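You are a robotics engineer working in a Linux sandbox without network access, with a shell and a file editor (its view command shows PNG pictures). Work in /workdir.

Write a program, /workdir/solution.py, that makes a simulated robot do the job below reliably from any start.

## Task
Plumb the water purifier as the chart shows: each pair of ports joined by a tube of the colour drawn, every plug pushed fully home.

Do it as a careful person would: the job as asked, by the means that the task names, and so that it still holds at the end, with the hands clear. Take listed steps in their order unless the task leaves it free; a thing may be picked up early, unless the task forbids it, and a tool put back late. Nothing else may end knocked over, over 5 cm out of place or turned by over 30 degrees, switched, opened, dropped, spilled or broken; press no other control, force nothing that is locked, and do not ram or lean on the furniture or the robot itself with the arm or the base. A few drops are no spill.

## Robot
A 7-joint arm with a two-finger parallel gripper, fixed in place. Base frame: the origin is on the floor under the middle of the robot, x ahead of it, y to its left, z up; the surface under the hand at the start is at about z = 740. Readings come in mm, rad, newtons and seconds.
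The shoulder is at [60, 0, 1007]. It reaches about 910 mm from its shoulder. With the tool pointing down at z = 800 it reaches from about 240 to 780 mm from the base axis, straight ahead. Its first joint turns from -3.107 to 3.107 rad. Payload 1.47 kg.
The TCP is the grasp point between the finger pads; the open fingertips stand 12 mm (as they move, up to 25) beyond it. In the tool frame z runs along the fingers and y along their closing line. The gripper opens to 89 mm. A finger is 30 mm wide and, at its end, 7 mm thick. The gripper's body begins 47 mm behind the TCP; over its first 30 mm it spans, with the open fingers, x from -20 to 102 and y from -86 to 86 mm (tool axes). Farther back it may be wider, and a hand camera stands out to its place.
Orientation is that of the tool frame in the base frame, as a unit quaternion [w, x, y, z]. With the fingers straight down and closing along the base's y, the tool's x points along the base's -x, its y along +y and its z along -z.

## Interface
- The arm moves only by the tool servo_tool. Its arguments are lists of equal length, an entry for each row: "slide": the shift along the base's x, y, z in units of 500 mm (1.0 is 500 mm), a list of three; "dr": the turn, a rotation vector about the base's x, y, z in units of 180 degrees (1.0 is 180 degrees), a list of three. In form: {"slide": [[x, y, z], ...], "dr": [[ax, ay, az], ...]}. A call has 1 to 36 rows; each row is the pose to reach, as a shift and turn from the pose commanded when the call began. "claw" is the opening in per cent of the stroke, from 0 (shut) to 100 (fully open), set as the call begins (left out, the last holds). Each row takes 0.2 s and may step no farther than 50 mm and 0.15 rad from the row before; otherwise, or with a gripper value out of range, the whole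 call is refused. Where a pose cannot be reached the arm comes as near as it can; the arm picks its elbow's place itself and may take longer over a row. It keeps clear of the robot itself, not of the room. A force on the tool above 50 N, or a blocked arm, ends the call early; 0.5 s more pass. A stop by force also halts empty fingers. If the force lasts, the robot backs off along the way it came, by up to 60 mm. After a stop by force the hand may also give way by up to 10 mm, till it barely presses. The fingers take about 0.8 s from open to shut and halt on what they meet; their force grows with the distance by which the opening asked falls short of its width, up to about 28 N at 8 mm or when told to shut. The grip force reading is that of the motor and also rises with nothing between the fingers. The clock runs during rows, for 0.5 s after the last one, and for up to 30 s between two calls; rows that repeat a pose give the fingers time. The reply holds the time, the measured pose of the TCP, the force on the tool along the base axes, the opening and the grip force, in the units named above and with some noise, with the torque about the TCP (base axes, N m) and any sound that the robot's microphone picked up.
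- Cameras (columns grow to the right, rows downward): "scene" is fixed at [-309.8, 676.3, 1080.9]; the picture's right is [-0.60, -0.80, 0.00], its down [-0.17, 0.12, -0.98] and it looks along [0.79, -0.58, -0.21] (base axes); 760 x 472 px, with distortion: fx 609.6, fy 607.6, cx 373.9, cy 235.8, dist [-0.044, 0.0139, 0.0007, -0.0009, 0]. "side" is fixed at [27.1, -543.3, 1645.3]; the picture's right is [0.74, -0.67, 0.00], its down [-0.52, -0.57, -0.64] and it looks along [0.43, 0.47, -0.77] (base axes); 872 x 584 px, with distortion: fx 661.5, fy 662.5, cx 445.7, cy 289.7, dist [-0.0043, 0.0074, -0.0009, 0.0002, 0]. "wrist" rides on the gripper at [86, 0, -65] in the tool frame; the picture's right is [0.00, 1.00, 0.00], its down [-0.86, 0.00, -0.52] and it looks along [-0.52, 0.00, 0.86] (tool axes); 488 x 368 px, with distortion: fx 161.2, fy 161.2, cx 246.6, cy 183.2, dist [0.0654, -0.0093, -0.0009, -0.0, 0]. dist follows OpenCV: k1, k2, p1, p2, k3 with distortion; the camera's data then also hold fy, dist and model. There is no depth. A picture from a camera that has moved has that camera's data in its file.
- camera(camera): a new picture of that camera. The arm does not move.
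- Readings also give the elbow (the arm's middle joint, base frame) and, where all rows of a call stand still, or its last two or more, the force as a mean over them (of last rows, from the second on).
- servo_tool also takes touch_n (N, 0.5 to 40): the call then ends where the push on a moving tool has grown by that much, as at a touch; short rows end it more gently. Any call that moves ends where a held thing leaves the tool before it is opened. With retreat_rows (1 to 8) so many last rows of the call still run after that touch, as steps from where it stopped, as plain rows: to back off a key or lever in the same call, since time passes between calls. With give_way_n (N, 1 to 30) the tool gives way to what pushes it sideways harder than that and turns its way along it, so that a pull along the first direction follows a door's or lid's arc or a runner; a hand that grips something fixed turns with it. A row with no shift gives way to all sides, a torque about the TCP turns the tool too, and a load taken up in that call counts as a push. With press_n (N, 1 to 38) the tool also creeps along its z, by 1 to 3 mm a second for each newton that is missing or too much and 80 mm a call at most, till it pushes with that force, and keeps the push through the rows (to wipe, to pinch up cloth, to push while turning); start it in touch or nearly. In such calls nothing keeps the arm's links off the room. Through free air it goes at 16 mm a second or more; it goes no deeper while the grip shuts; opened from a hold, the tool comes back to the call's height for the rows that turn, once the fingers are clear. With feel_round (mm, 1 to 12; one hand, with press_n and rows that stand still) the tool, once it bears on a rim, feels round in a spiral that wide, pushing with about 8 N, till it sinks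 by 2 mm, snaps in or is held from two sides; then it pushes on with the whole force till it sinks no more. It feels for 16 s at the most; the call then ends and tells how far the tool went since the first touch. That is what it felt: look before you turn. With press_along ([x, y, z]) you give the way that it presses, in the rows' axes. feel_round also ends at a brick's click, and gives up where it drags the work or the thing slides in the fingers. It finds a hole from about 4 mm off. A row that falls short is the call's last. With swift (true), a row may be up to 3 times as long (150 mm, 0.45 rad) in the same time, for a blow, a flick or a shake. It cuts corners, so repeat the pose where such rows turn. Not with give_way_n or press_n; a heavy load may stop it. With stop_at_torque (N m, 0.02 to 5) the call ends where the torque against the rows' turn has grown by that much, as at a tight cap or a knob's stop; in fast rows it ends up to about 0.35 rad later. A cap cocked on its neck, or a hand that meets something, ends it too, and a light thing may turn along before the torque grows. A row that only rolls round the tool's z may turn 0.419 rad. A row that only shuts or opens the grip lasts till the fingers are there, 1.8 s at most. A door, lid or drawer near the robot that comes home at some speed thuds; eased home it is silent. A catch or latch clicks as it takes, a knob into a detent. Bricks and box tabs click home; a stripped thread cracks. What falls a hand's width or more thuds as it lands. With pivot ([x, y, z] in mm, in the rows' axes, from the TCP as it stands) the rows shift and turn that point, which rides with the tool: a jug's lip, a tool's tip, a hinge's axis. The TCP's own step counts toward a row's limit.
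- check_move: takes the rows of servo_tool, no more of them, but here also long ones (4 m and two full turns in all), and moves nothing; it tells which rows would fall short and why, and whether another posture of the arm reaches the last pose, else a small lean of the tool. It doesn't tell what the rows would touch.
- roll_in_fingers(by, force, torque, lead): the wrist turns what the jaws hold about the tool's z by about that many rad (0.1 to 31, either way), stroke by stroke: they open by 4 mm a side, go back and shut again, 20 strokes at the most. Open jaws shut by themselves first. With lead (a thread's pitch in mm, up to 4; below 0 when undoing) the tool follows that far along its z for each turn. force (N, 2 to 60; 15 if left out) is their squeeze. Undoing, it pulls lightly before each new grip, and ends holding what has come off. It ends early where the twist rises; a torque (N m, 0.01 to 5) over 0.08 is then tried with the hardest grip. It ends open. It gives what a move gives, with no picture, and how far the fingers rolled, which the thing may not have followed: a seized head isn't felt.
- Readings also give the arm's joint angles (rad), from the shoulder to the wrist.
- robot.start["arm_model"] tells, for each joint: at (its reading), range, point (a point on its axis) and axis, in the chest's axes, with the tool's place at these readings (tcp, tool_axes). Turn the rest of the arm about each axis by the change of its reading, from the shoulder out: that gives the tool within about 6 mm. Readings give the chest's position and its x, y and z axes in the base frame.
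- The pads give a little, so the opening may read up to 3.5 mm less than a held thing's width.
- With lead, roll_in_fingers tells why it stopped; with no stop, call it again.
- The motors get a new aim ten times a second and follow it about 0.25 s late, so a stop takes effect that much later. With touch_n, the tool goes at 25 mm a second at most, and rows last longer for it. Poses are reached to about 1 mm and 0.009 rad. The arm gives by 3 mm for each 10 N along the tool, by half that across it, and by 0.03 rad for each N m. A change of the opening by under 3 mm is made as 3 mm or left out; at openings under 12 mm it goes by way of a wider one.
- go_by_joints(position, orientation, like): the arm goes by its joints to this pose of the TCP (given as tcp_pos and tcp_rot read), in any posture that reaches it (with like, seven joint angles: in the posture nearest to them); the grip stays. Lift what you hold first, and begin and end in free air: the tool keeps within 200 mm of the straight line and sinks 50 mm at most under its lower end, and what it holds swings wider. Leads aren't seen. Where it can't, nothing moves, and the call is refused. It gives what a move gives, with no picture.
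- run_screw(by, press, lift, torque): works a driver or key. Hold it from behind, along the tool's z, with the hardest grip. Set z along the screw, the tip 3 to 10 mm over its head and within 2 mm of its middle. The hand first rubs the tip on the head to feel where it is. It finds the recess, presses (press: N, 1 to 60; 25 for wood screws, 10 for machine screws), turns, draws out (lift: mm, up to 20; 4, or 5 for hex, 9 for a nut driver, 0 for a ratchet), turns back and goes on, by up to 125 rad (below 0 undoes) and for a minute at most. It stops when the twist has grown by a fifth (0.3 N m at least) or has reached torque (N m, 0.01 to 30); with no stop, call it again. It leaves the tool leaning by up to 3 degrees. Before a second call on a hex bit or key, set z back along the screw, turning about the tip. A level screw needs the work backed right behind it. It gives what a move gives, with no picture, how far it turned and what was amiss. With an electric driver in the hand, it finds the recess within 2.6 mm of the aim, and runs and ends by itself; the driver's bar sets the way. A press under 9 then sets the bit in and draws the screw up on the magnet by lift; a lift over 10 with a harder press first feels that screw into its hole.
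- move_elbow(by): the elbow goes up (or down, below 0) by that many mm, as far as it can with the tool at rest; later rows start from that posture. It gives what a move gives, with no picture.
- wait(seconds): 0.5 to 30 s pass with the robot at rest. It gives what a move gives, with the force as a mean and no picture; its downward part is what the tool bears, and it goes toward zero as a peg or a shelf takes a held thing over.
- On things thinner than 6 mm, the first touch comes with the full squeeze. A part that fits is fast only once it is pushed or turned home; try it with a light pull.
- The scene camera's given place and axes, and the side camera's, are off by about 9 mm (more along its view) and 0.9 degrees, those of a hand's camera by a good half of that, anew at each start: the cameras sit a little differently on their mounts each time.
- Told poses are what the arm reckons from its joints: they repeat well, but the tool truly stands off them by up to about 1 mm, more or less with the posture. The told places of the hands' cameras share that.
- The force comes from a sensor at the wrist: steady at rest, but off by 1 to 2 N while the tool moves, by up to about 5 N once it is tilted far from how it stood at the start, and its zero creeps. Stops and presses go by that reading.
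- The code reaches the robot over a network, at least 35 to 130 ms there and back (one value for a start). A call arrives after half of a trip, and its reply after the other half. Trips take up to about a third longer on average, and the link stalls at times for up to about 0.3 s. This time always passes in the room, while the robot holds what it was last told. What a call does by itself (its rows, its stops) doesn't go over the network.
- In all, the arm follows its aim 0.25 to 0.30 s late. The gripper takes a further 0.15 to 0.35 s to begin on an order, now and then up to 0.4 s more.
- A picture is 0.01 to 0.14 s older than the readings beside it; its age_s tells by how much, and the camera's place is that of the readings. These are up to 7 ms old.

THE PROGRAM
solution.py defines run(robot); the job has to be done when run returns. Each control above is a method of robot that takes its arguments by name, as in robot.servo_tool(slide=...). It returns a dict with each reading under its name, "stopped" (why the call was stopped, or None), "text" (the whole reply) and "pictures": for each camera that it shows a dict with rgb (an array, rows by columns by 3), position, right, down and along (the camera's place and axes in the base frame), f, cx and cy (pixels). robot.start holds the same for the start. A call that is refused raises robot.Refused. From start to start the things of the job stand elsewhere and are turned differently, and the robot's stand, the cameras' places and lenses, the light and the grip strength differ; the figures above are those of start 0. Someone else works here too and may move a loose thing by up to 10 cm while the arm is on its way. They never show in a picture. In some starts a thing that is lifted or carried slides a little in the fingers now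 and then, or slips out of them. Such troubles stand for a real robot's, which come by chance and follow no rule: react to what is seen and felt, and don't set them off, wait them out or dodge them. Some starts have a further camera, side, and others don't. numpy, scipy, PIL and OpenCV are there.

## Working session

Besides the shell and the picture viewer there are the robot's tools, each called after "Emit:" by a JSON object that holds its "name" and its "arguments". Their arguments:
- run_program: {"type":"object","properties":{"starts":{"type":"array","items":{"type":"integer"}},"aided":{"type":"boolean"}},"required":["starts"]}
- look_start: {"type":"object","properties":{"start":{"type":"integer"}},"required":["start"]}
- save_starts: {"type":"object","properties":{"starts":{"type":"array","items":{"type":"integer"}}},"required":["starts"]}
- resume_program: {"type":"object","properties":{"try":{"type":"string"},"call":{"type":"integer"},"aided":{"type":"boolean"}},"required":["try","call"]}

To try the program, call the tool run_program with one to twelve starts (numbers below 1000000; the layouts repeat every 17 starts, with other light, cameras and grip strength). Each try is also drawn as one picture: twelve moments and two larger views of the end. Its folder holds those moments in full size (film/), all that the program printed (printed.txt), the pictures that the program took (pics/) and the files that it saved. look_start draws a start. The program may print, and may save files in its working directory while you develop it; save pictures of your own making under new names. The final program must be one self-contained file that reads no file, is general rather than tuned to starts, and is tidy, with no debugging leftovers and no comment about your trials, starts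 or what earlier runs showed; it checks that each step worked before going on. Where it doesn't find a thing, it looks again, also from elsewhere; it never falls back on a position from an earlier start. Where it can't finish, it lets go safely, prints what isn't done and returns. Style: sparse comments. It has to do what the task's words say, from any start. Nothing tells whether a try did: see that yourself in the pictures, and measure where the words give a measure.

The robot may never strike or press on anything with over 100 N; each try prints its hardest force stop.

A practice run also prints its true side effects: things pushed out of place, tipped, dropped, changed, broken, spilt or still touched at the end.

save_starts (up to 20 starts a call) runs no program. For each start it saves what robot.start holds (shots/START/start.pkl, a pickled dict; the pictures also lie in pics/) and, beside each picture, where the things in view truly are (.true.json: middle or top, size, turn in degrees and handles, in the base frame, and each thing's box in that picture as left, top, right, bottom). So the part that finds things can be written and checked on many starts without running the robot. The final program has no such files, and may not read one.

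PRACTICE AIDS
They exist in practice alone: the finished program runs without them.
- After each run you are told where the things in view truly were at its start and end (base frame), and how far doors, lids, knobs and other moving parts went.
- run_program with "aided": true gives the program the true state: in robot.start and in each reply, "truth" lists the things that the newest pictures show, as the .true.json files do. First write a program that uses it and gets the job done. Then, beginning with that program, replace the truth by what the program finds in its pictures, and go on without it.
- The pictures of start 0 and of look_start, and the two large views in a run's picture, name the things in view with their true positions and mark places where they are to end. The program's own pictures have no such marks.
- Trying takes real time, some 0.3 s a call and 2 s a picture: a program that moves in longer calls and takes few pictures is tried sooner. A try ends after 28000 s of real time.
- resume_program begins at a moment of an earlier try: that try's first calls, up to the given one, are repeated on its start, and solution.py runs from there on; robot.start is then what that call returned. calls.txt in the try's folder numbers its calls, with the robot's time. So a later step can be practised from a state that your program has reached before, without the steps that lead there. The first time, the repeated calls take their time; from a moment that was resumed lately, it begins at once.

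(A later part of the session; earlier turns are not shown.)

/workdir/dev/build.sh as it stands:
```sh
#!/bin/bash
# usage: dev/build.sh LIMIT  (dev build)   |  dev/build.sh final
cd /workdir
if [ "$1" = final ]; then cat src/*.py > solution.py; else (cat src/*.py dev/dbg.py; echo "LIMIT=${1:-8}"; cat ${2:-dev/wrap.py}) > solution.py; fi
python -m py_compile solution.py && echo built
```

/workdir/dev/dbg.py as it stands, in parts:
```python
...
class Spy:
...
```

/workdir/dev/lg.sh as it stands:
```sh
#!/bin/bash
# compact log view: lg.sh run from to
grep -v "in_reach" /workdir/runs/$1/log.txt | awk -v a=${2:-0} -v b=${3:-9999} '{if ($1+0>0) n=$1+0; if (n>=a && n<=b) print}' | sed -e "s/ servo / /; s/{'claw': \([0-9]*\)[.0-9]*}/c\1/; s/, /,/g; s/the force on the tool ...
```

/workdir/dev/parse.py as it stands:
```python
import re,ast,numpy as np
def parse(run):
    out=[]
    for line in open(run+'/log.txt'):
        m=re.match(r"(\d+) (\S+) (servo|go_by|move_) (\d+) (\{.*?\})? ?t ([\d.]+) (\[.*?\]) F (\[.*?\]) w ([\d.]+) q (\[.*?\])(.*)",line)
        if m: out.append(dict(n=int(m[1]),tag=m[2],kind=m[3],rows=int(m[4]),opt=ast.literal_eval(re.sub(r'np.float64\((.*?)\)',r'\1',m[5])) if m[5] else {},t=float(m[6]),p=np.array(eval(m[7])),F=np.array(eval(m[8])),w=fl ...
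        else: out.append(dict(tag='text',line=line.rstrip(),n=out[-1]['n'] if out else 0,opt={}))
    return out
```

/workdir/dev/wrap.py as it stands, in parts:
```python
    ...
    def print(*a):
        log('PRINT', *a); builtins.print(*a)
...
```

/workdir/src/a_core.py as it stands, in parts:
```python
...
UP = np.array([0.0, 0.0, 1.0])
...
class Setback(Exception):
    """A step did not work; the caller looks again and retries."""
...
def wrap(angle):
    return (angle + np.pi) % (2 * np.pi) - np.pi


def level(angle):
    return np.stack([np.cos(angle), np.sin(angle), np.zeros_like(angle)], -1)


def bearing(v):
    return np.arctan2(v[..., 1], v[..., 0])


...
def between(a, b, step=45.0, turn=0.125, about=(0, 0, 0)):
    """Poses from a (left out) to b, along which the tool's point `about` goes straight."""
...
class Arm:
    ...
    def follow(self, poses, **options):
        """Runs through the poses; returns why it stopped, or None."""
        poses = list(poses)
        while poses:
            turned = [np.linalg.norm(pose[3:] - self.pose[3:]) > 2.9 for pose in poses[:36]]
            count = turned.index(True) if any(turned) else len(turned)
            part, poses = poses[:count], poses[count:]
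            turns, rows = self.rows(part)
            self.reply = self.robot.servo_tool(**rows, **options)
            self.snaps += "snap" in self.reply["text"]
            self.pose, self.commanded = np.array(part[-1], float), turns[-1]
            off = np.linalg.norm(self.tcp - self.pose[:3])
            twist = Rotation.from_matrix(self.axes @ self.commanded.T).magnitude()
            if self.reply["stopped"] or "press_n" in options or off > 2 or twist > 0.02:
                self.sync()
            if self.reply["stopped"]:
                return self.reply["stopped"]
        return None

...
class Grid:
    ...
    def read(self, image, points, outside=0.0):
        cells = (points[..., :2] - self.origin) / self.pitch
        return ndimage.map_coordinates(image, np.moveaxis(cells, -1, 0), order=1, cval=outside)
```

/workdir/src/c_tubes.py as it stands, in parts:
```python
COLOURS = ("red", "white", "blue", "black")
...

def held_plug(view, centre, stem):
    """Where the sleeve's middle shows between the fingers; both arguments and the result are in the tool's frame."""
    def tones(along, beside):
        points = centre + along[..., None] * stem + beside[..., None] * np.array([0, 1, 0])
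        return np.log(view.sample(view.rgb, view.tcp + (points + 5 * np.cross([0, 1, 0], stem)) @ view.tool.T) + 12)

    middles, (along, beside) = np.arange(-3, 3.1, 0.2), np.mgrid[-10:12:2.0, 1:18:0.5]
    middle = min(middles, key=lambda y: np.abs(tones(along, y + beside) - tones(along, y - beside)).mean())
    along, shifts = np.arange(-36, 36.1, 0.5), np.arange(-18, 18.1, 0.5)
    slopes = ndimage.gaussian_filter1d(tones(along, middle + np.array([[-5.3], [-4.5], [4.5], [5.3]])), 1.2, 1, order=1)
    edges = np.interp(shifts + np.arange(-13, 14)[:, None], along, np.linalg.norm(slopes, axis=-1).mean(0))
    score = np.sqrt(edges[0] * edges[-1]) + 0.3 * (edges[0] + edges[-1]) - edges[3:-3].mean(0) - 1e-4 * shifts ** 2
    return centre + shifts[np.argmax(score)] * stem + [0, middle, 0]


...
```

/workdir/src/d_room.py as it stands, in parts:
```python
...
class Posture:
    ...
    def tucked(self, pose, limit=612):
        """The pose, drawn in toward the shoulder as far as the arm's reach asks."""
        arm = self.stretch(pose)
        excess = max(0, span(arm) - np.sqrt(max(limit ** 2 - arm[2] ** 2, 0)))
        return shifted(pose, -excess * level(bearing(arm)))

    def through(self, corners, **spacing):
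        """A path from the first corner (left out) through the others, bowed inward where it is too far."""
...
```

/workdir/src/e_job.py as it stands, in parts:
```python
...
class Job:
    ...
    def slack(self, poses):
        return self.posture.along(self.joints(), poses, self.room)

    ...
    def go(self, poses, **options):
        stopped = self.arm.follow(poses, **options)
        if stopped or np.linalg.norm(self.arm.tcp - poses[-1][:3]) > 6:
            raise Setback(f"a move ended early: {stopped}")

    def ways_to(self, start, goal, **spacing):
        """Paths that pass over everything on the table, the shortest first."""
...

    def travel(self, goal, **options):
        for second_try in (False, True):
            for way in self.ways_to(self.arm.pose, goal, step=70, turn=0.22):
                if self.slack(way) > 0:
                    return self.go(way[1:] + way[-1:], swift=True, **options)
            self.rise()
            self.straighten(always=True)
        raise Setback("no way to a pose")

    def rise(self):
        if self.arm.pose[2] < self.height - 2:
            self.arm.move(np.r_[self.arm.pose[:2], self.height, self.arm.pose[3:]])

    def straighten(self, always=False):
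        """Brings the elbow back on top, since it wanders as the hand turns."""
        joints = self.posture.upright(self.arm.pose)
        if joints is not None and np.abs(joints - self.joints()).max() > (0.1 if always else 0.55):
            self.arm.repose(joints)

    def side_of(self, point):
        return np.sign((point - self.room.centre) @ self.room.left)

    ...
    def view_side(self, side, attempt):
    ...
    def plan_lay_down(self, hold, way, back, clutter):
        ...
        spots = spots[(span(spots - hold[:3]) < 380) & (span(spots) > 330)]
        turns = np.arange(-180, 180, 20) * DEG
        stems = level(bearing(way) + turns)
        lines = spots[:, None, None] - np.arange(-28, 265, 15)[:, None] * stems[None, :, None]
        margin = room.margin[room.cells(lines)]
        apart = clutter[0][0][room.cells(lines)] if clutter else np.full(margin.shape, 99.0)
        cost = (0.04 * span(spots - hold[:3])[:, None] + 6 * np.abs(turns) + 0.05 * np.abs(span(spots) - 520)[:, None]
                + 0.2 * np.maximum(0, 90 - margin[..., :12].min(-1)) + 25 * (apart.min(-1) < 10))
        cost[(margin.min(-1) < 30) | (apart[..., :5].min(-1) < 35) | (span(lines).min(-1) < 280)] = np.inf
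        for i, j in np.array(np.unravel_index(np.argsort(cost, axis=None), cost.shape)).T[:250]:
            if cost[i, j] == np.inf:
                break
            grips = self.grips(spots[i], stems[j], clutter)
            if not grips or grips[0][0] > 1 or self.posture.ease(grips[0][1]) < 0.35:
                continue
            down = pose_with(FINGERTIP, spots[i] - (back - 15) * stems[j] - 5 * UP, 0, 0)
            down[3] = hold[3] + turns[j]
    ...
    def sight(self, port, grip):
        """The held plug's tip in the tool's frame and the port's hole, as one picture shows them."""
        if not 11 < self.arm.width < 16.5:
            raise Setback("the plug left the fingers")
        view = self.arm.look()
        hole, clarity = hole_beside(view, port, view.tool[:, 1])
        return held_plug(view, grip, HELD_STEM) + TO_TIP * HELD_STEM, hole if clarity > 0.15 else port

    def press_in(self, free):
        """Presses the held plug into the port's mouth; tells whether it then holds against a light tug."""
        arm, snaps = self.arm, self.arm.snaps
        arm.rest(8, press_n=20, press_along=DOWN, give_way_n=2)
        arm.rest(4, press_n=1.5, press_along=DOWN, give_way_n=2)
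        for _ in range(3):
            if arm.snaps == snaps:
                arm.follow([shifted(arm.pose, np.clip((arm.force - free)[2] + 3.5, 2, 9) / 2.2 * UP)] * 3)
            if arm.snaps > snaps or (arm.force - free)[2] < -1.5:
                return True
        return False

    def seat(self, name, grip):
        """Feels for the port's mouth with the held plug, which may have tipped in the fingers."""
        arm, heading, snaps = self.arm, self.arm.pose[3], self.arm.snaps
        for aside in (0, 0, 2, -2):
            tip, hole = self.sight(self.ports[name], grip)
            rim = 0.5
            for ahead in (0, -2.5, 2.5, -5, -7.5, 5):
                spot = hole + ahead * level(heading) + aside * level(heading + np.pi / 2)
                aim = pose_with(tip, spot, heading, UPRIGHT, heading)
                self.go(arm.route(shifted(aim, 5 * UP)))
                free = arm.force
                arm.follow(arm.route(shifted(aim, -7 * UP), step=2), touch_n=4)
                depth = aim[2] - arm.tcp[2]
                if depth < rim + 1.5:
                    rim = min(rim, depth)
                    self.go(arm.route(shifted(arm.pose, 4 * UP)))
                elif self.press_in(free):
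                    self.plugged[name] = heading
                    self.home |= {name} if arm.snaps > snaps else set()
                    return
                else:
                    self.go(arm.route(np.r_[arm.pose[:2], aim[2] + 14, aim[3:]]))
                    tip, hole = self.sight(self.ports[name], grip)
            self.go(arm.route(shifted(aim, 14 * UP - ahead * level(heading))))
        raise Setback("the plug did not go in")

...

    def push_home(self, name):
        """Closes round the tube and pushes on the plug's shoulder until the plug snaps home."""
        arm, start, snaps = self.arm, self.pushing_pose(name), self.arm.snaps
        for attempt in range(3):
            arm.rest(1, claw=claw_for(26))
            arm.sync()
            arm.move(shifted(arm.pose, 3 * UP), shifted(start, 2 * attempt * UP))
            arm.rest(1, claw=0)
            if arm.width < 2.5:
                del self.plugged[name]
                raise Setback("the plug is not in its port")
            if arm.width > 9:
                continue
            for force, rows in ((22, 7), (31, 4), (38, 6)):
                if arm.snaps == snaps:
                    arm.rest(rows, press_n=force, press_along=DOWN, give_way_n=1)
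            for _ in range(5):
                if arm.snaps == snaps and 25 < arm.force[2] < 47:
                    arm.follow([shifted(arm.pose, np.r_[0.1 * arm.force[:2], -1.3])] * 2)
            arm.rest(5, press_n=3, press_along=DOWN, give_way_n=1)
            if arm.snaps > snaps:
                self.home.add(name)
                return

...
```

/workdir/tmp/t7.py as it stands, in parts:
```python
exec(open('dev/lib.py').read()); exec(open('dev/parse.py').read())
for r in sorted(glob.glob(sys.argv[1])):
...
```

```bash
cd /workdir; cat > tmp/t5.py <<'E'
import sys,glob; exec(open('dev/parse.py').read())
# per seating: probes (depth), presses (sink, tug), snap stage
for r in sorted(glob.glob(sys.argv[1])):
    L=parse(r); print(r); s=''
    for i,l in enumerate(L):
        if l['tag']=='text':
            x=l['line']
            if x.startswith(('PLUMB','SECOND','AGAIN')):
                if s.count(' ')>3: print(s)
                a=eval(x[x.index('('):x.index(')')+1]) if '(' in x else (0,x[6:16],x[6:16]); s='  %d %s %s:'%(l['n'],x[0],a[1 if x[0]=='P' else 2][:12].replace(' ','_'))
            if 'held_plug' in x: s+=' [%.1f]'%((np.array(eval(x.split(None,1)[1]))-([-8.5,0,23.4] if ' P ' in s else [-6.8,0,20.7]))@[.643,0,.766])
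            if 'hole_beside' in x and float(x.split()[-1])<.15: s+=' nohole'
            if x.startswith('PRINT'): s+=' !'+x[16:45]
        elif l['tag']=='seat' and 'touch_n' in l['opt']: s+=' d%.1f'%(L[i-1]['p'][2]-5-l['p'][2])+('' if l['rest'] else '~'); free=L[i-1]['F'][2]
        elif l['tag']=='press_in' and l['opt'].get('press_n')==20: s+=' s%.1f'%(L[i-1]['p'][2]-l['p'][2])
        elif l['tag']=='press_in' and not l['opt']: s+=' t%.1f'%(l['F'][2]-free)
        if l['tag'] in('push_home','press_in') and 'snap' in l['rest']: s+=' SNAP%s'%l['opt'].get('press_n','step')+'!'*('limit' in l['rest'])
        if l['tag']=='push_home' and l['opt'].get('claw')==0 and not 4<l['w']<6: s+=' w%.1f'%l['w']
    print(s)
E
python tmp/t5.py 'runs/019_start3*'
```

```text
runs/019_start35
  29 P DRAIN: [0.5] d2.6 s8.3 t-3.6 SNAP38
  53 S RESTRICTOR_O: !the free plug was not seen cl
  69 S RESTRICTOR_O: !the tube's free end had swung
  88 S RESTRICTOR_O: !the tube's free end had swung
  104 S RESTRICTOR_O: [1.0] d4.9 s6.8 t-6.3 SNAP31
  142 P WASTE: [-0.5] d2.4 s9.2 t-6.0 SNAP31
  164 S RESTRICTOR_I: [0.0] d1.8 d5.2 s7.3 t-1.5 t-3.8 SNAP31
  193 P MEMBRANE_OUT: [-2.0] d-0.7 d2.1 s8.4 t-4.2 SNAP38
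  219 S TASTE_IN: [0.5] d0.4 d3.7 s7.1 t-5.3 SNAP38
  260 P SEDIMENT_OUT: [-0.5] d3.3 s9.3 t-5.2 SNAP31!
  282 S CARBON_IN: [1.0] d1.7 d3.6 s7.3 t-4.6 SNAP38
  314 P CARBON_OUT: [1.1] d4.4 s8.7 t-2.9 SNAP38
  337 S PUMP_IN: [-1.5] d2.7 s9.6 t-3.3 SNAP31
  363 P TASTE_OUT: [1.1] d6.0 s6.6 t-1.3 t-2.7 SNAP38
  387 S FAUCET: [-1.0] d4.2 s7.9 t-1.1 t-3.0 SNAPstep
  417 P SEDIMENT_IN: [0.5] d3.5 s8.1 t-4.4 SNAP38
  440 S SUPPLY: [-2.5] d1.7 d4.2 s6.7 t-3.3 SNAP38
  470 P MEMBRANE_IN: [0.5] d3.9 s9.5 t-3.5 SNAP31
  492 S PUMP_OUT: [0.0] d2.7 s9.8 t-4.3 SNAP38
runs/019_start37
  24 P DRAIN: [-0.5] d3.4 s7.0 t-2.8 SNAP38!
  47 S RESTRICTOR_O: [-2.0] d3.3 s6.9 t-1.9 SNAP38
  76 P WASTE: [-1.0] d4.2 s8.1 t-1.9 SNAP31
  98 S RESTRICTOR_I: [-2.0] d3.9 s11.0 SNAP20
  119 P MEMBRANE_OUT: [-2.0] d2.7 s7.9 t-0.3 t-4.0 SNAP31!
  142 S TASTE_IN: [-2.5] d2.8 s7.7 t-0.3 t-3.5 SNAP31
  171 P SEDIMENT_OUT: [-1.0] d3.9 s9.2 t-3.3 SNAP31
  193 S CARBON_IN: [-1.0] d3.2 s7.7 t-2.2 SNAP38
  221 P CARBON_OUT: [0.5] d2.4 s9.9 t-2.8 SNAP22
  242 S PUMP_IN: [0.5] d2.1 d1.5 d3.1 s4.0 t-0.1 t1.0 t0.0 [0.0] d0.4 d0.7 d1.9 [0.0] d2.8 s5.7 t-3.6 SNAP38
  317 P SEDIMENT_IN: [1.1] d2.0 d4.8 s6.4 t-4.8 SNAP38!
  344 S SUPPLY: [-0.5] d3.1 s7.1 t-4.8 SNAP38
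  371 P MEMBRANE_IN: [0.5] d2.2 d4.2 s6.7 t-2.5 SNAP38!
  398 S PUMP_OUT: [0.0] d1.5 d4.8 s6.2 t-2.6 SNAP31
  433 P TASTE_OUT: [-1.5] d1.8 d2.4 s8.1 t-0.9 t-3.2 SNAP38
  460 S FAUCET: [0.5] d5.1 s7.3 t0.0 t-3.4 SNAP31
```

```bash
cd /workdir; cat tmp/views.py tmp/sights.py; grep " pic" runs/019_start35/log.txt | sed -n 10,32p | tr '\n' ';'
```

```text
exec(open('dev/lib.py').read())
ims=[]
for spec in sys.argv[2:]:
    r,ns=spec.split(':'); ns=[int(x) for x in ns.split(',')]
    for l in views_of('runs/'+r):
        if l['n'] in ns:
            im=l['pic']['rgb'][:290].copy(); cv2.putText(im,'%s %d %s'%(r[-2:],l['n'],l['tag']),(3,14),0,.5,(255,0,255)); ims.append(im)
save('tmp/a.png',tile(ims,int(sys.argv[1])))
exec(open('dev/lib.py').read())
ims=[]
for spec in sys.argv[1:]:
    r,ns=spec.split(':'); ns=[int(x) for x in ns.split(',')]; r='runs/'+r
    ports,mount=pickle.load(open(r+'/ports.pkl','rb'))[:2]; prev=None
    for l in views_of(r):
        if l['tag']!='sight': prev=l['tag']; continue
        if not any(0<=n-l['n']<=3 for n in ns): continue
        v=view_of(l,mount); grip=TABLE_GRIP if prev=='find_again' else AIR_GRIP; h=held_plug(v,grip,HELD_STEM)
        k=1.9; im=cv2.resize(l['pic']['rgb'][125:290,182:312],None,fx=k,fy=k,interpolation=cv2.INTER_CUBIC)
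        for u in (-13,13,28):
            p=(v.project(v.tcp+v.tool@(h+u*HELD_STEM))-[182,125]+.5)*k; cv2.line(im,(int(p[0])+22,int(p[1])),(int(p[0])+32,int(p[1])),(0,255,0),1)
        P=[t for t in l['truth'] or [] if 'plug' in t['name']]; s=''
        if P:
            t=min(P,key=lambda t:np.linalg.norm(np.array(t['centre'])-v.tcp)); q=v.tool.T@(np.array(t['centre'])-v.tcp)-grip-7.5*HELD_STEM
            if np.linalg.norm(q)<30: s='a%.1f d%.1f t%d'%(q@HELD_STEM,q@HELD_DEPTH,t['tilt'])
        cv2.putText(im,'%s %d s%.1f'%(r[-2:],l['n'],(h-grip)@HELD_STEM),(3,14),0,.5,(255,0,255)); cv2.putText(im,s,(3,305),0,.5,(255,255,0)); ims.append(im)
save('tmp/a.png',tile(ims,6))
21 survey pic;23 survey pic;25 survey pic;27 survey pic;30 view_side pic;32 find_again pic;39 sight pic;56 find_free_end pic;59 find_free_end pic;64 find_free_end pic;67 second_plug pic;72 find_free_end pic;75 find_free_end pic;80 find_free_end pic;82 find_free_end pic;90 find_free_end pic;93 find_free_end pic;98 find_free_end pic;106 find_free_end pic;109 second_plug pic;111 second_plug pic;116 sight pic;133 view_side pic;
```

```bash
cd /workdir; python tmp/views.py 3 019_start35:30,39,56,59,64,67,90,98,106; W=150 dev/lg.sh 019_start35 31 56
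```

```text
31 go 12 c33 t 49.9 [382.4,-244.2,818.2] F [-0.4,-0.3,0.7] w 30.4 q [-0.08,0.67,-0.43,1.72,-0.14,1.57,2.66]
32 find_again pic
    lying_plug [328.5,-244.71,746.98] [-1.0,0.02,0.0] 0.98
34 go 2 c33 t 51.2 [341.2,-244.4,790.8] F [-0.6,-0.3,0.4] w 30.4 q [-0.09,0.63,-0.45,1.9,-0.15,1.44,2.68]
35 close_on 4 {touch_n: 5} t 52.8 [341.0,-244.8,768.5] F [-1.0,-0.4,0.7] w 29.9 q [-0.09,0.68,-0.44,1.89,-0.13,1.4,2.68]
36 close_on 1 c0 t 54.2 [341.1,-244.8,768.6] F [-0.9,-0.4,0.8] w 13.6 q [-0.09,0.68,-0.44,1.89,-0.13,1.4,2.68]
37 go 27  t 60.3 [299.5,-155.9,1001.2] F [-0.3,-0.5,-0.1] w 13.6 q [0.51,-0.6,-0.88,2.24,-0.32,1.66,0.43]
38 go 20  t 65.2 [263.1,-55.9,861.7] F [-0.6,-0.2,-0.2] w 13.6 q [1.01,-0.56,-0.7,2.82,-0.8,1.47,-0.37]
39 sight pic
    hole_beside [256.22,-75.83,807.01] 0.49000000953674316
    held_plug [-8.15,0.4,23.82]
40 go 1  t 66.3 [262.6,-55.6,853.3] F [-0.8,-0.6,-0.3] w 13.6 q [1.02,-0.53,-0.72,2.83,-0.81,1.43,-0.36]
41 seat 6 {touch_n: 4} t 68.1 [263.1,-55.7,845.7] F [-1.1,-1.1,-0.2] w 13.6 q [1.02,-0.5,-0.73,2.83,-0.81,1.4,-0.35] stopped in row 6: touch
42 press_in 8 {press_n: 20,give_way_n: 2} t 70.4 [264.5,-55.2,837.4] F [-1.8,-1.7,20.2] w 13.6 q [1.04,-0.4,-0.75,2.82,-0.8,1.35,-0.34]
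43 press_in 4 {press_n: 1.5,give_way_n: 2} t 71.8 [263.9,-55.8,837.8] F [0.9,0.6,3.2] w 13.6 q [1.03,-0.44,-0.74,2.83,-0.81,1.35,-0.34]
44 press_in 3  t 73.1 [263.7,-55.9,838.5] F [2.1,1.0,-3.9] w 13.6 q [1.02,-0.46,-0.74,2.83,-0.82,1.36,-0.34]
45 push_home 1 c29 t 75.0 [262.8,-56.3,839.4] F [-0.5,-0.5,0.0] w 25.7 q [1.02,-0.45,-0.74,2.83,-0.81,1.36,-0.35]
46 push_home 4  t 76.5 [259.9,-64.7,865.0] F [-0.6,0.3,0.3] w 25.7 q [0.77,-1.0,-0.75,2.92,-0.87,1.45,-0.57]
47 push_home 1 c0 t 77.7 [259.9,-64.6,864.7] F [-0.7,0.1,0.1] w 5.3 q [0.77,-0.99,-0.75,2.92,-0.87,1.45,-0.57]
48 push_home 7 {press_n: 22,give_way_n: 1} t 79.8 [262.4,-65.2,859.7] F [-0.7,0.0,19.4] w 5.3 q [0.79,-0.94,-0.76,2.91,-0.88,1.43,-0.55]
49 push_home 4 {press_n: 31,give_way_n: 1} t 81.3 [261.9,-63.7,858.3] F [-1.2,0.5,28.0] w 5.3 q [0.8,-0.92,-0.76,2.91,-0.88,1.42,-0.53]
50 push_home 6 {press_n: 38,give_way_n: 1} t 83.2 [261.7,-63.0,853.4] F [-3.9,-0.2,38.8] w 5.3 q [0.83,-0.86,-0.76,2.91,-0.88,1.4,-0.5] heard: snap
51 push_home 5 {press_n: 3,give_way_n: 1} t 84.9 [259.3,-63.3,855.8] F [2.3,-0.3,4.9] w 5.3 q [0.82,-0.87,-0.74,2.91,-0.87,1.42,-0.51]
52 finish_plug 1 c33 t 87.2 [257.7,-63.5,854.1] F [-0.2,-0.1,0.0] w 29.9 q [0.82,-0.87,-0.74,2.92,-0.87,1.42,-0.51]
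53 finish_plug 1  t 88.0 [268.5,-32.7,875.8] F [-0.5,-0.1,0.1] w 29.9 q [0.91,-0.81,-0.66,2.84,-0.75,1.44,-0.45]
SECOND (black,DRAIN,RESTRICTOR OUT) cpu 13
54 go 15 c100 t 91.7 [248.9,-98.5,1019.9] F [-0.3,0.1,0.2] w 88.7 q [-0.07,-1.06,-0.13,2.66,-0.3,1.5,1.37]
55 go 3 c100 t 93.0 [245.1,-109.0,1027.3] F [-0.6,-0.2,-0.2] w 88.7 q [-0.2,-0.97,-0.01,2.62,-0.28,1.53,1.72]
56 find_free_end pic
    standing_tube [290.32,91.67,862.4] [0.16,0.79,-0.59] 2.16
```

View /workdir/tmp/a.png

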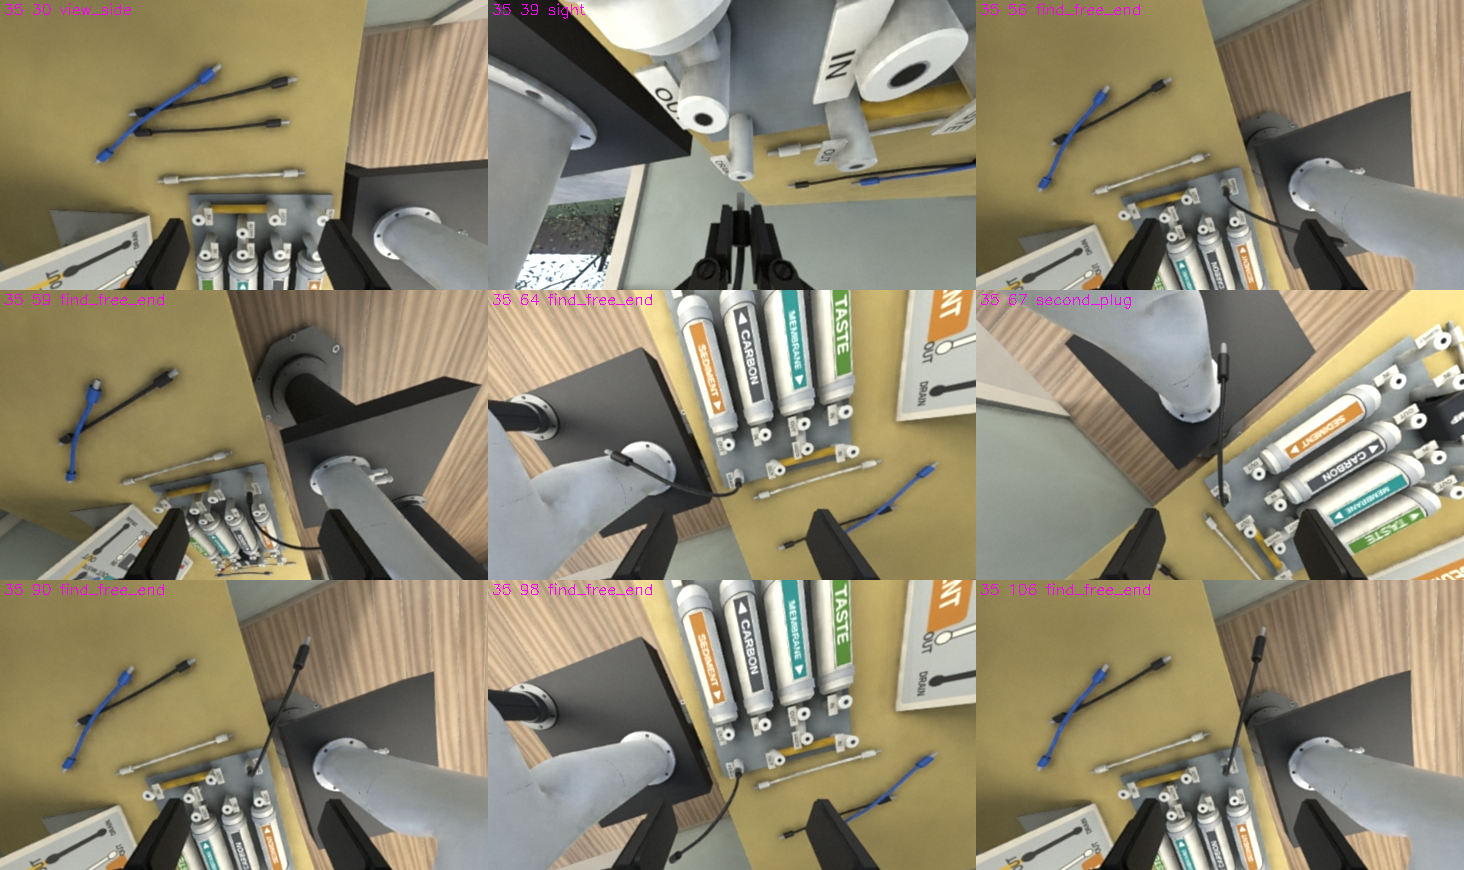

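```bash
cd /workdir; W=175 dev/lg.sh 019_start37 250 308 | cut -d'q' -f1; python tmp/sights.py 019_start37:230,254,276,296,356,381,416
```

```text
250 second_plug pic
    hanging_plug [475.1,254.0,880.26] [-0.08,0.98,-0.16] 1.71
251 go 3 c56 t 387.7 [475.9,245.1,899.9] F [-3.1,-2.2,1.6] w 50.2 
252 second_plug 1 c0 t 389.5 [476.0,244.9,900.1] F [-3.2,-2.1,1.6] w 13.5 
253 go 16  t 393.2 [460.2,156.8,859.7] F [2.6,0.6,-0.3] w 13.5 
254 sight pic
    hole_beside [470.03,140.62,806.62] 0.5400000214576721
    held_plug [-6.5,0.2,21.13]
255 go 1  t 394.2 [460.0,156.4,851.8] F [2.8,0.4,-0.6] w 13.5 
256 seat 6 {touch_n: 4} t 395.9 [459.9,156.4,844.7] F [3.0,0.8,-0.4] w 13.5 
257 go 1  t 396.7 [460.0,156.6,848.3] F [2.9,0.4,-0.5] w 13.5 
258 go 1  t 397.5 [461.9,153.7,851.9] F [2.8,0.4,-0.4] w 13.5 
259 seat 6 {touch_n: 4} t 399.2 [461.4,154.5,845.4] F [2.6,0.5,-0.3] w 13.5 
260 go 1  t 399.9 [461.8,154.0,849.6] F [3.2,0.7,-0.5] w 13.5 
261 go 1  t 400.8 [459.2,158.2,851.4] F [3.0,0.1,-0.6] w 13.5 
262 seat 6 {touch_n: 4} t 402.7 [459.5,158.5,843.3] F [3.0,0.5,-0.7] w 13.5 
263 press_in 8 {press_n: 20,give_way_n: 2} t 404.8 [458.6,159.7,839.3] F [1.3,-0.8,19.1] w 13.5 
264 press_in 4 {press_n: 1.5,give_way_n: 2} t 406.2 [458.7,159.2,839.8] F [4.0,1.0,3.8] w 13.5 
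265 press_in 3  t 407.4 [458.6,159.1,841.4] F [5.3,1.9,-0.7] w 13.5 
266 press_in 3  t 408.5 [457.8,158.7,843.1] F [4.7,2.1,0.4] w 13.5 
267 press_in 3  t 409.7 [457.1,158.3,844.5] F [2.7,0.4,-0.6] w 13.5 
268 go 1  t 410.4 [457.0,157.5,859.8] F [3.1,0.2,-0.6] w 13.5 
269 sight pic
    hole_beside [470.09,140.65,806.86] 0.5299999713897705
    held_plug [-6.82,0.4,20.75]
270 go 1  t 411.3 [461.5,150.8,850.9] F [3.1,0.3,-0.6] w 13.5 
271 seat 6 {touch_n: 4} t 412.9 [461.4,151.7,845.5] F [2.7,0.7,-0.1] w 13.5 
272 go 1  t 413.6 [462.1,150.9,849.5] F [3.0,0.4,-0.6] w 13.5 
273 go 1  t 414.4 [464.8,148.6,850.4] F [2.9,0.4,-0.4] w 13.5 
274 seat 6 {touch_n: 4} t 416.0 [464.9,149.4,844.7] F [2.9,0.3,0.3] w 13.5 
275 go 1  t 416.8 [464.7,149.5,848.7] F [3.0,0.6,-0.6] w 13.5 
276 go 1  t 417.5 [457.2,160.5,851.6] F [3.1,0.2,-0.6] w 13.5 
277 seat 6 {touch_n: 4} t 419.4 [457.8,160.4,844.7] F [3.2,0.2,0.0] w 13.5 
278 go 1  t 420.1 [457.5,160.7,849.0] F [3.1,0.3,-0.5] w 13.5 
279 go 1  t 420.9 [459.1,156.3,859.9] F [3.0,0.4,-0.7] w 13.5 
280 sight pic
    hole_beside [470.12,140.67,806.69] 0.5400000214576721
    held_plug [-6.82,0.4,20.75]
281 go 1  t 421.7 [459.1,156.8,851.6] F [2.9,0.3,-0.5] w 13.5 
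282 seat 6 {touch_n: 4} t 423.4 [459.6,157.4,843.8] F [2.6,0.7,-0.2] w 13.5 
283 press_in 8 {press_n: 20,give_way_n: 2} t 425.6 [459.3,158.3,838.1] F [1.3,-1.3,19.7] w 13.5 
284 press_in 4 {press_n: 1.5,give_way_n: 2} t 426.9 [459.5,158.1,838.3] F [4.8,2.2,2.5] w 13.5 
285 press_in 3  t 428.1 [459.6,157.9,838.4] F [7.0,3.2,-4.1] w 13.5 
286 push_home 1 c29 t 429.7 [457.9,157.3,838.8] F [3.1,0.0,-0.5] w 25.7 
287 push_home 4  t 431.1 [465.0,150.2,864.3] F [1.8,0.0,-0.8] w 25.7 
288 push_home 1 c0 t 432.4 [465.1,150.0,864.8] F [1.5,-0.5,0.8] w 5.0 
289 push_home 7 {press_n: 22,give_way_n: 1} t 434.4 [465.4,151.3,863.7] F [-1.2,-0.4,22.1] w 5.0 
290 push_home 4 {press_n: 31,give_way_n: 1} t 435.7 [464.8,151.1,863.4] F [0.3,-0.3,28.5] w 5.0 
291 push_home 6 {press_n: 38,give_way_n: 1} t 437.5 [464.7,151.4,863.2] F [0.4,-0.9,38.5] w 5.0 
292 push_home 2  t 438.5 [464.7,151.4,863.2] F [-0.4,-1.5,40.5] w 5.0 
293 push_home 2  t 439.4 [464.7,151.5,863.2] F [-1.2,-2.0,42.8] w 5.0 
294 push_home 2  t 440.4 [464.6,151.4,863.1] F [-1.8,-1.8,46.3] w 5.0 
295 push_home 2  t 441.3 [464.6,151.4,863.1] F [-2.6,-2.3,48.4] w 5.0 
296 push_home 5 {press_n: 3,give_way_n: 1} t 442.9 [461.9,149.4,863.3] F [2.1,1.9,6.3] w 5.0 
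297 push_home 1 c29 t 444.6 [459.5,147.0,859.9] F [1.8,1.4,1.2] w 26.1 
298 push_home 2  t 445.6 [464.9,149.5,865.3] F [1.8,0.0,-0.8] w 26.1 
299 push_home 1 c0 t 446.9 [465.0,149.4,865.3] F [1.7,0.0,-0.7] w 5.3 
300 push_home 7 {press_n: 22,give_way_n: 1} t 448.9 [466.6,150.9,862.7] F [0.1,-0.6,21.4] w 5.3 
301 push_home 4 {press_n: 31,give_way_n: 1} t 450.2 [465.9,151.7,862.2] F [-0.6,-0.8,30.4] w 5.3 
302 push_home 6 {press_n: 38,give_way_n: 1} t 452.0 [465.0,152.1,861.7] F [-0.3,-1.2,38.3] w 5.3 
303 push_home 2  t 453.0 [464.8,152.2,861.7] F [-1.0,-1.6,40.4] w 5.3 
304 push_home 2  t 453.9 [464.9,152.2,861.6] F [-3.5,-1.4,43.0] w 5.3 
305 push_home 2  t 454.9 [464.7,152.1,861.6] F [-3.5,-2.9,46.6] w 5.3 
306 push_home 2  t 455.8 [464.6,152.0,861.6] F [-3.4,-2.3,48.1] w 5.3 
307 push_home 5 {press_n: 3,give_way_n: 1} t 457.4 [461.8,149.0,862.6] F [4.9,1.0,6.3] w 5.3 
308 push_home 1 c29 t 459.5 [458.6,147.6,859.2] F [1.7,1.2,1.3] w 26.4 
```

View /workdir/tmp/a.png

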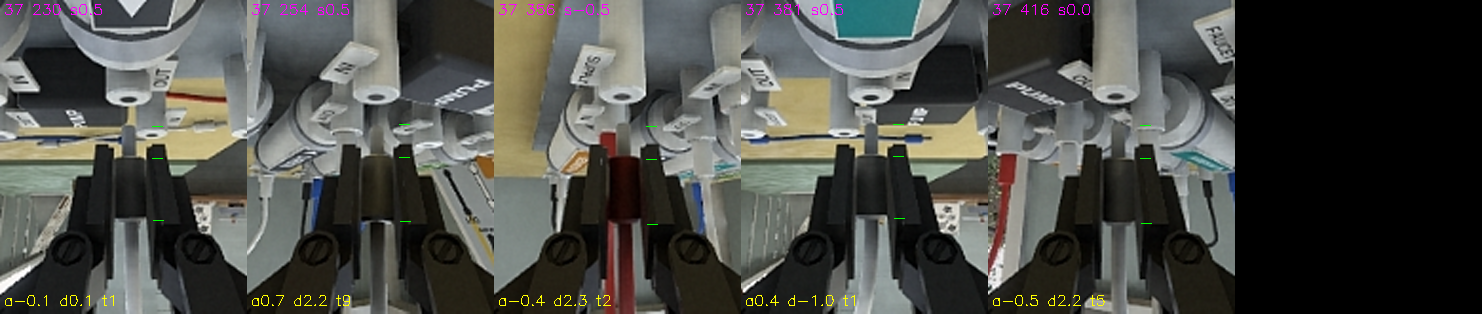

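```bash
cd /workdir; W=175 dev/lg.sh 019_start37 308 318 | cut -d'q' -f1; cat > tmp/t8.py <<'E'
import sys,glob; exec(open('dev/parse.py').read())
for r in sorted(glob.glob(sys.argv[1])):
    L=[l for l in parse(r) if l['tag']!='text']; out=[]
    for i,l in enumerate(L):
        if l['tag']=='push_home' and l['opt'].get('press_n')==22:
            k=i
            while L[k]['opt'].get('press_n')!=3: k+=1
            out.append('%d:'%l['n']+'/'.join('%.1f'%(L[i-1]['p'][2]-x['p'][2])+'S'*('snap' in x['rest']) for x in L[i:k]))
    print(r,' '.join(out))
E
python tmp/t8.py 'runs/019_start3*'
```

```text
308 push_home 1 c29 t 459.5 [458.6,147.6,859.2] F [1.7,1.2,1.3] w 26.4 
309 push_home 2  t 460.5 [465.3,149.0,867.5] F [1.7,-0.2,-0.5] w 26.1 
310 push_home 1 c0 t 461.8 [464.7,149.8,867.3] F [1.9,0.6,-0.6] w 5.0 
311 push_home 7 {press_n: 22,give_way_n: 1} t 463.8 [467.1,151.1,862.6] F [0.0,-1.2,21.8] w 5.0 
312 push_home 4 {press_n: 31,give_way_n: 1} t 465.2 [466.3,151.5,861.3] F [0.2,-0.9,28.6] w 5.0 
313 push_home 6 {press_n: 38,give_way_n: 1} t 466.9 [465.5,151.1,855.6] F [-0.5,-1.7,37.8] w 5.0 
314 push_home 5 {press_n: 3,give_way_n: 1} t 468.5 [462.9,149.1,859.7] F [4.4,1.8,4.7] w 5.0 
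315 finish_plug 1 c33 t 470.7 [460.6,147.2,855.6] F [2.1,0.0,-0.7] w 30.0 
316 finish_plug 1  t 471.5 [443.6,174.3,877.0] F [1.6,0.2,-1.4] w 30.0 
317 go 7 c100 t 473.4 [540.1,229.2,974.1] F [-1.0,-0.7,0.2] w 88.8 
318 view_side pic
CHOOSE blue(1.0) white(0.0) red(0.0) cpu 25
PLUMB (red,SEDIMENT IN,SUPPLY) cost 33 at [365. 226. 747.] grip 186 heading -88 cpu 26
runs/019_start35 48:5.0/6.4/11.3S 125:4.9/10.0S 160:4.6/9.7S 188:5.0/10.5S 214:4.6/5.7/11.6S 243:4.4/6.1/10.7S 278:6.3/7.4S 307:5.3/6.8/11.5S 332:3.1/4.6/9.8S 358:4.5/10.1S 382:2.9/5.2/10.2S 409:4.5/6.7/9.0/9.0/12.8S 435:2.6/5.5/10.4S 464:4.6/5.9/11.1S 488:4.5/10.7S 513:4.5/7.2/10.8S
runs/019_start37 42:3.5/4.9/6.6S 69:3.5/5.3/9.6S 94:4.1/9.1S 138:4.9/6.4S 165:4.7/10.4S 189:3.3/8.6S 215:2.9/4.0/9.3S 239:8.0S 289:1.1/1.4/1.6/1.6/1.6/1.7/1.7 300:2.6/3.1/3.6/3.6/3.7/3.7/3.7 311:4.7/6.0/11.7S 339:4.3/5.5/7.6S 365:3.9/4.5/9.9S 393:4.8/6.0/7.6S 428:3.2/8.4S 455:3.4/5.3/10.2S 481:3.6/8.3S
```

```bash
cd /workdir; python - <<'E'
p='src/a_core.py'; s=open(p).read()
s=s.replace('''        while poses:
            turned =''','''        while poses:
            poses = between(self.pose, poses[0]) + poses[1:]
            turned =''')
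s=s.replace('''            self.reply = self.robot.servo_tool(**rows, **options)
''','''            try:
                self.reply = self.robot.servo_tool(**rows, **options)
            except self.robot.Refused as refusal:
                raise Setback(f"a move was refused: {refusal}")
''')
open(p,'w').write(s)
p='src/e_job.py'; s=open(p).read()
i=s.index('    def travel'); k=s.index('    def straighten')
s=s[:i]+'''    def travel(self, goal, **options):
        for attempt in range(3):
            if attempt:
                self.rise(inward=attempt > 1)
                self.straighten(always=True)
            for way in self.ways_to(self.arm.pose, goal, step=70, turn=0.22):
                if self.slack(way) > 0:
                    return self.go(way[1:] + way[-1:], swift=True, **options)
        raise Setback("no way to a pose")

    def rise(self, inward=False):
        pose, side = self.arm.pose, bearing(self.arm.pose)
        corners = [pose, self.posture.tucked(np.r_[pose[:2], max(pose[2], self.height), pose[3:]])]
        if inward:
            corners.append(np.r_[450 * level(side) + (self.height + 30) * UP, np.clip(pose[3], side - 2.5, side + 2.5), 0])
        self.arm.follow(self.posture.through(corners))

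'''+s[k:]
s=s.replace('''        cost[(margin.min(-1) < 30)''','''        inward = -self.side_of(hold[:3]) * np.pi / 2
        cost += 12 * np.maximum(0, np.abs(wrap(bearing(stems) - bearing(hold)) + bearing(hold) - inward) - 2.2)
        cost[(margin.min(-1) < 30)''')
s=s.replace("for ahead in (0, -2.5, 2.5, -5, -7.5, 5):","for ahead in (-0.7, -3, 1.7, -5.5, -8, 4):")
open(p,'w').write(s)
E
cat > dev/wrap_survey.py <<'E'

def run(robot):
    import traceback
    robot = Spy(robot)
    try:
        job = Job(robot)
        pickle.dump((job.ports, job.arm.mount), open('ports.pkl', 'wb'))
        for side in (-1, 1):
            T = job.view_side(side, 0)
            print(side, ' '.join(f'{COLOURS[t.colour]}({t.score:.1f})' for t in T))
    except Exception:
        print(traceback.format_exc())
E
dev/build.sh 8 dev/wrap_survey.py
```

```text
built
```

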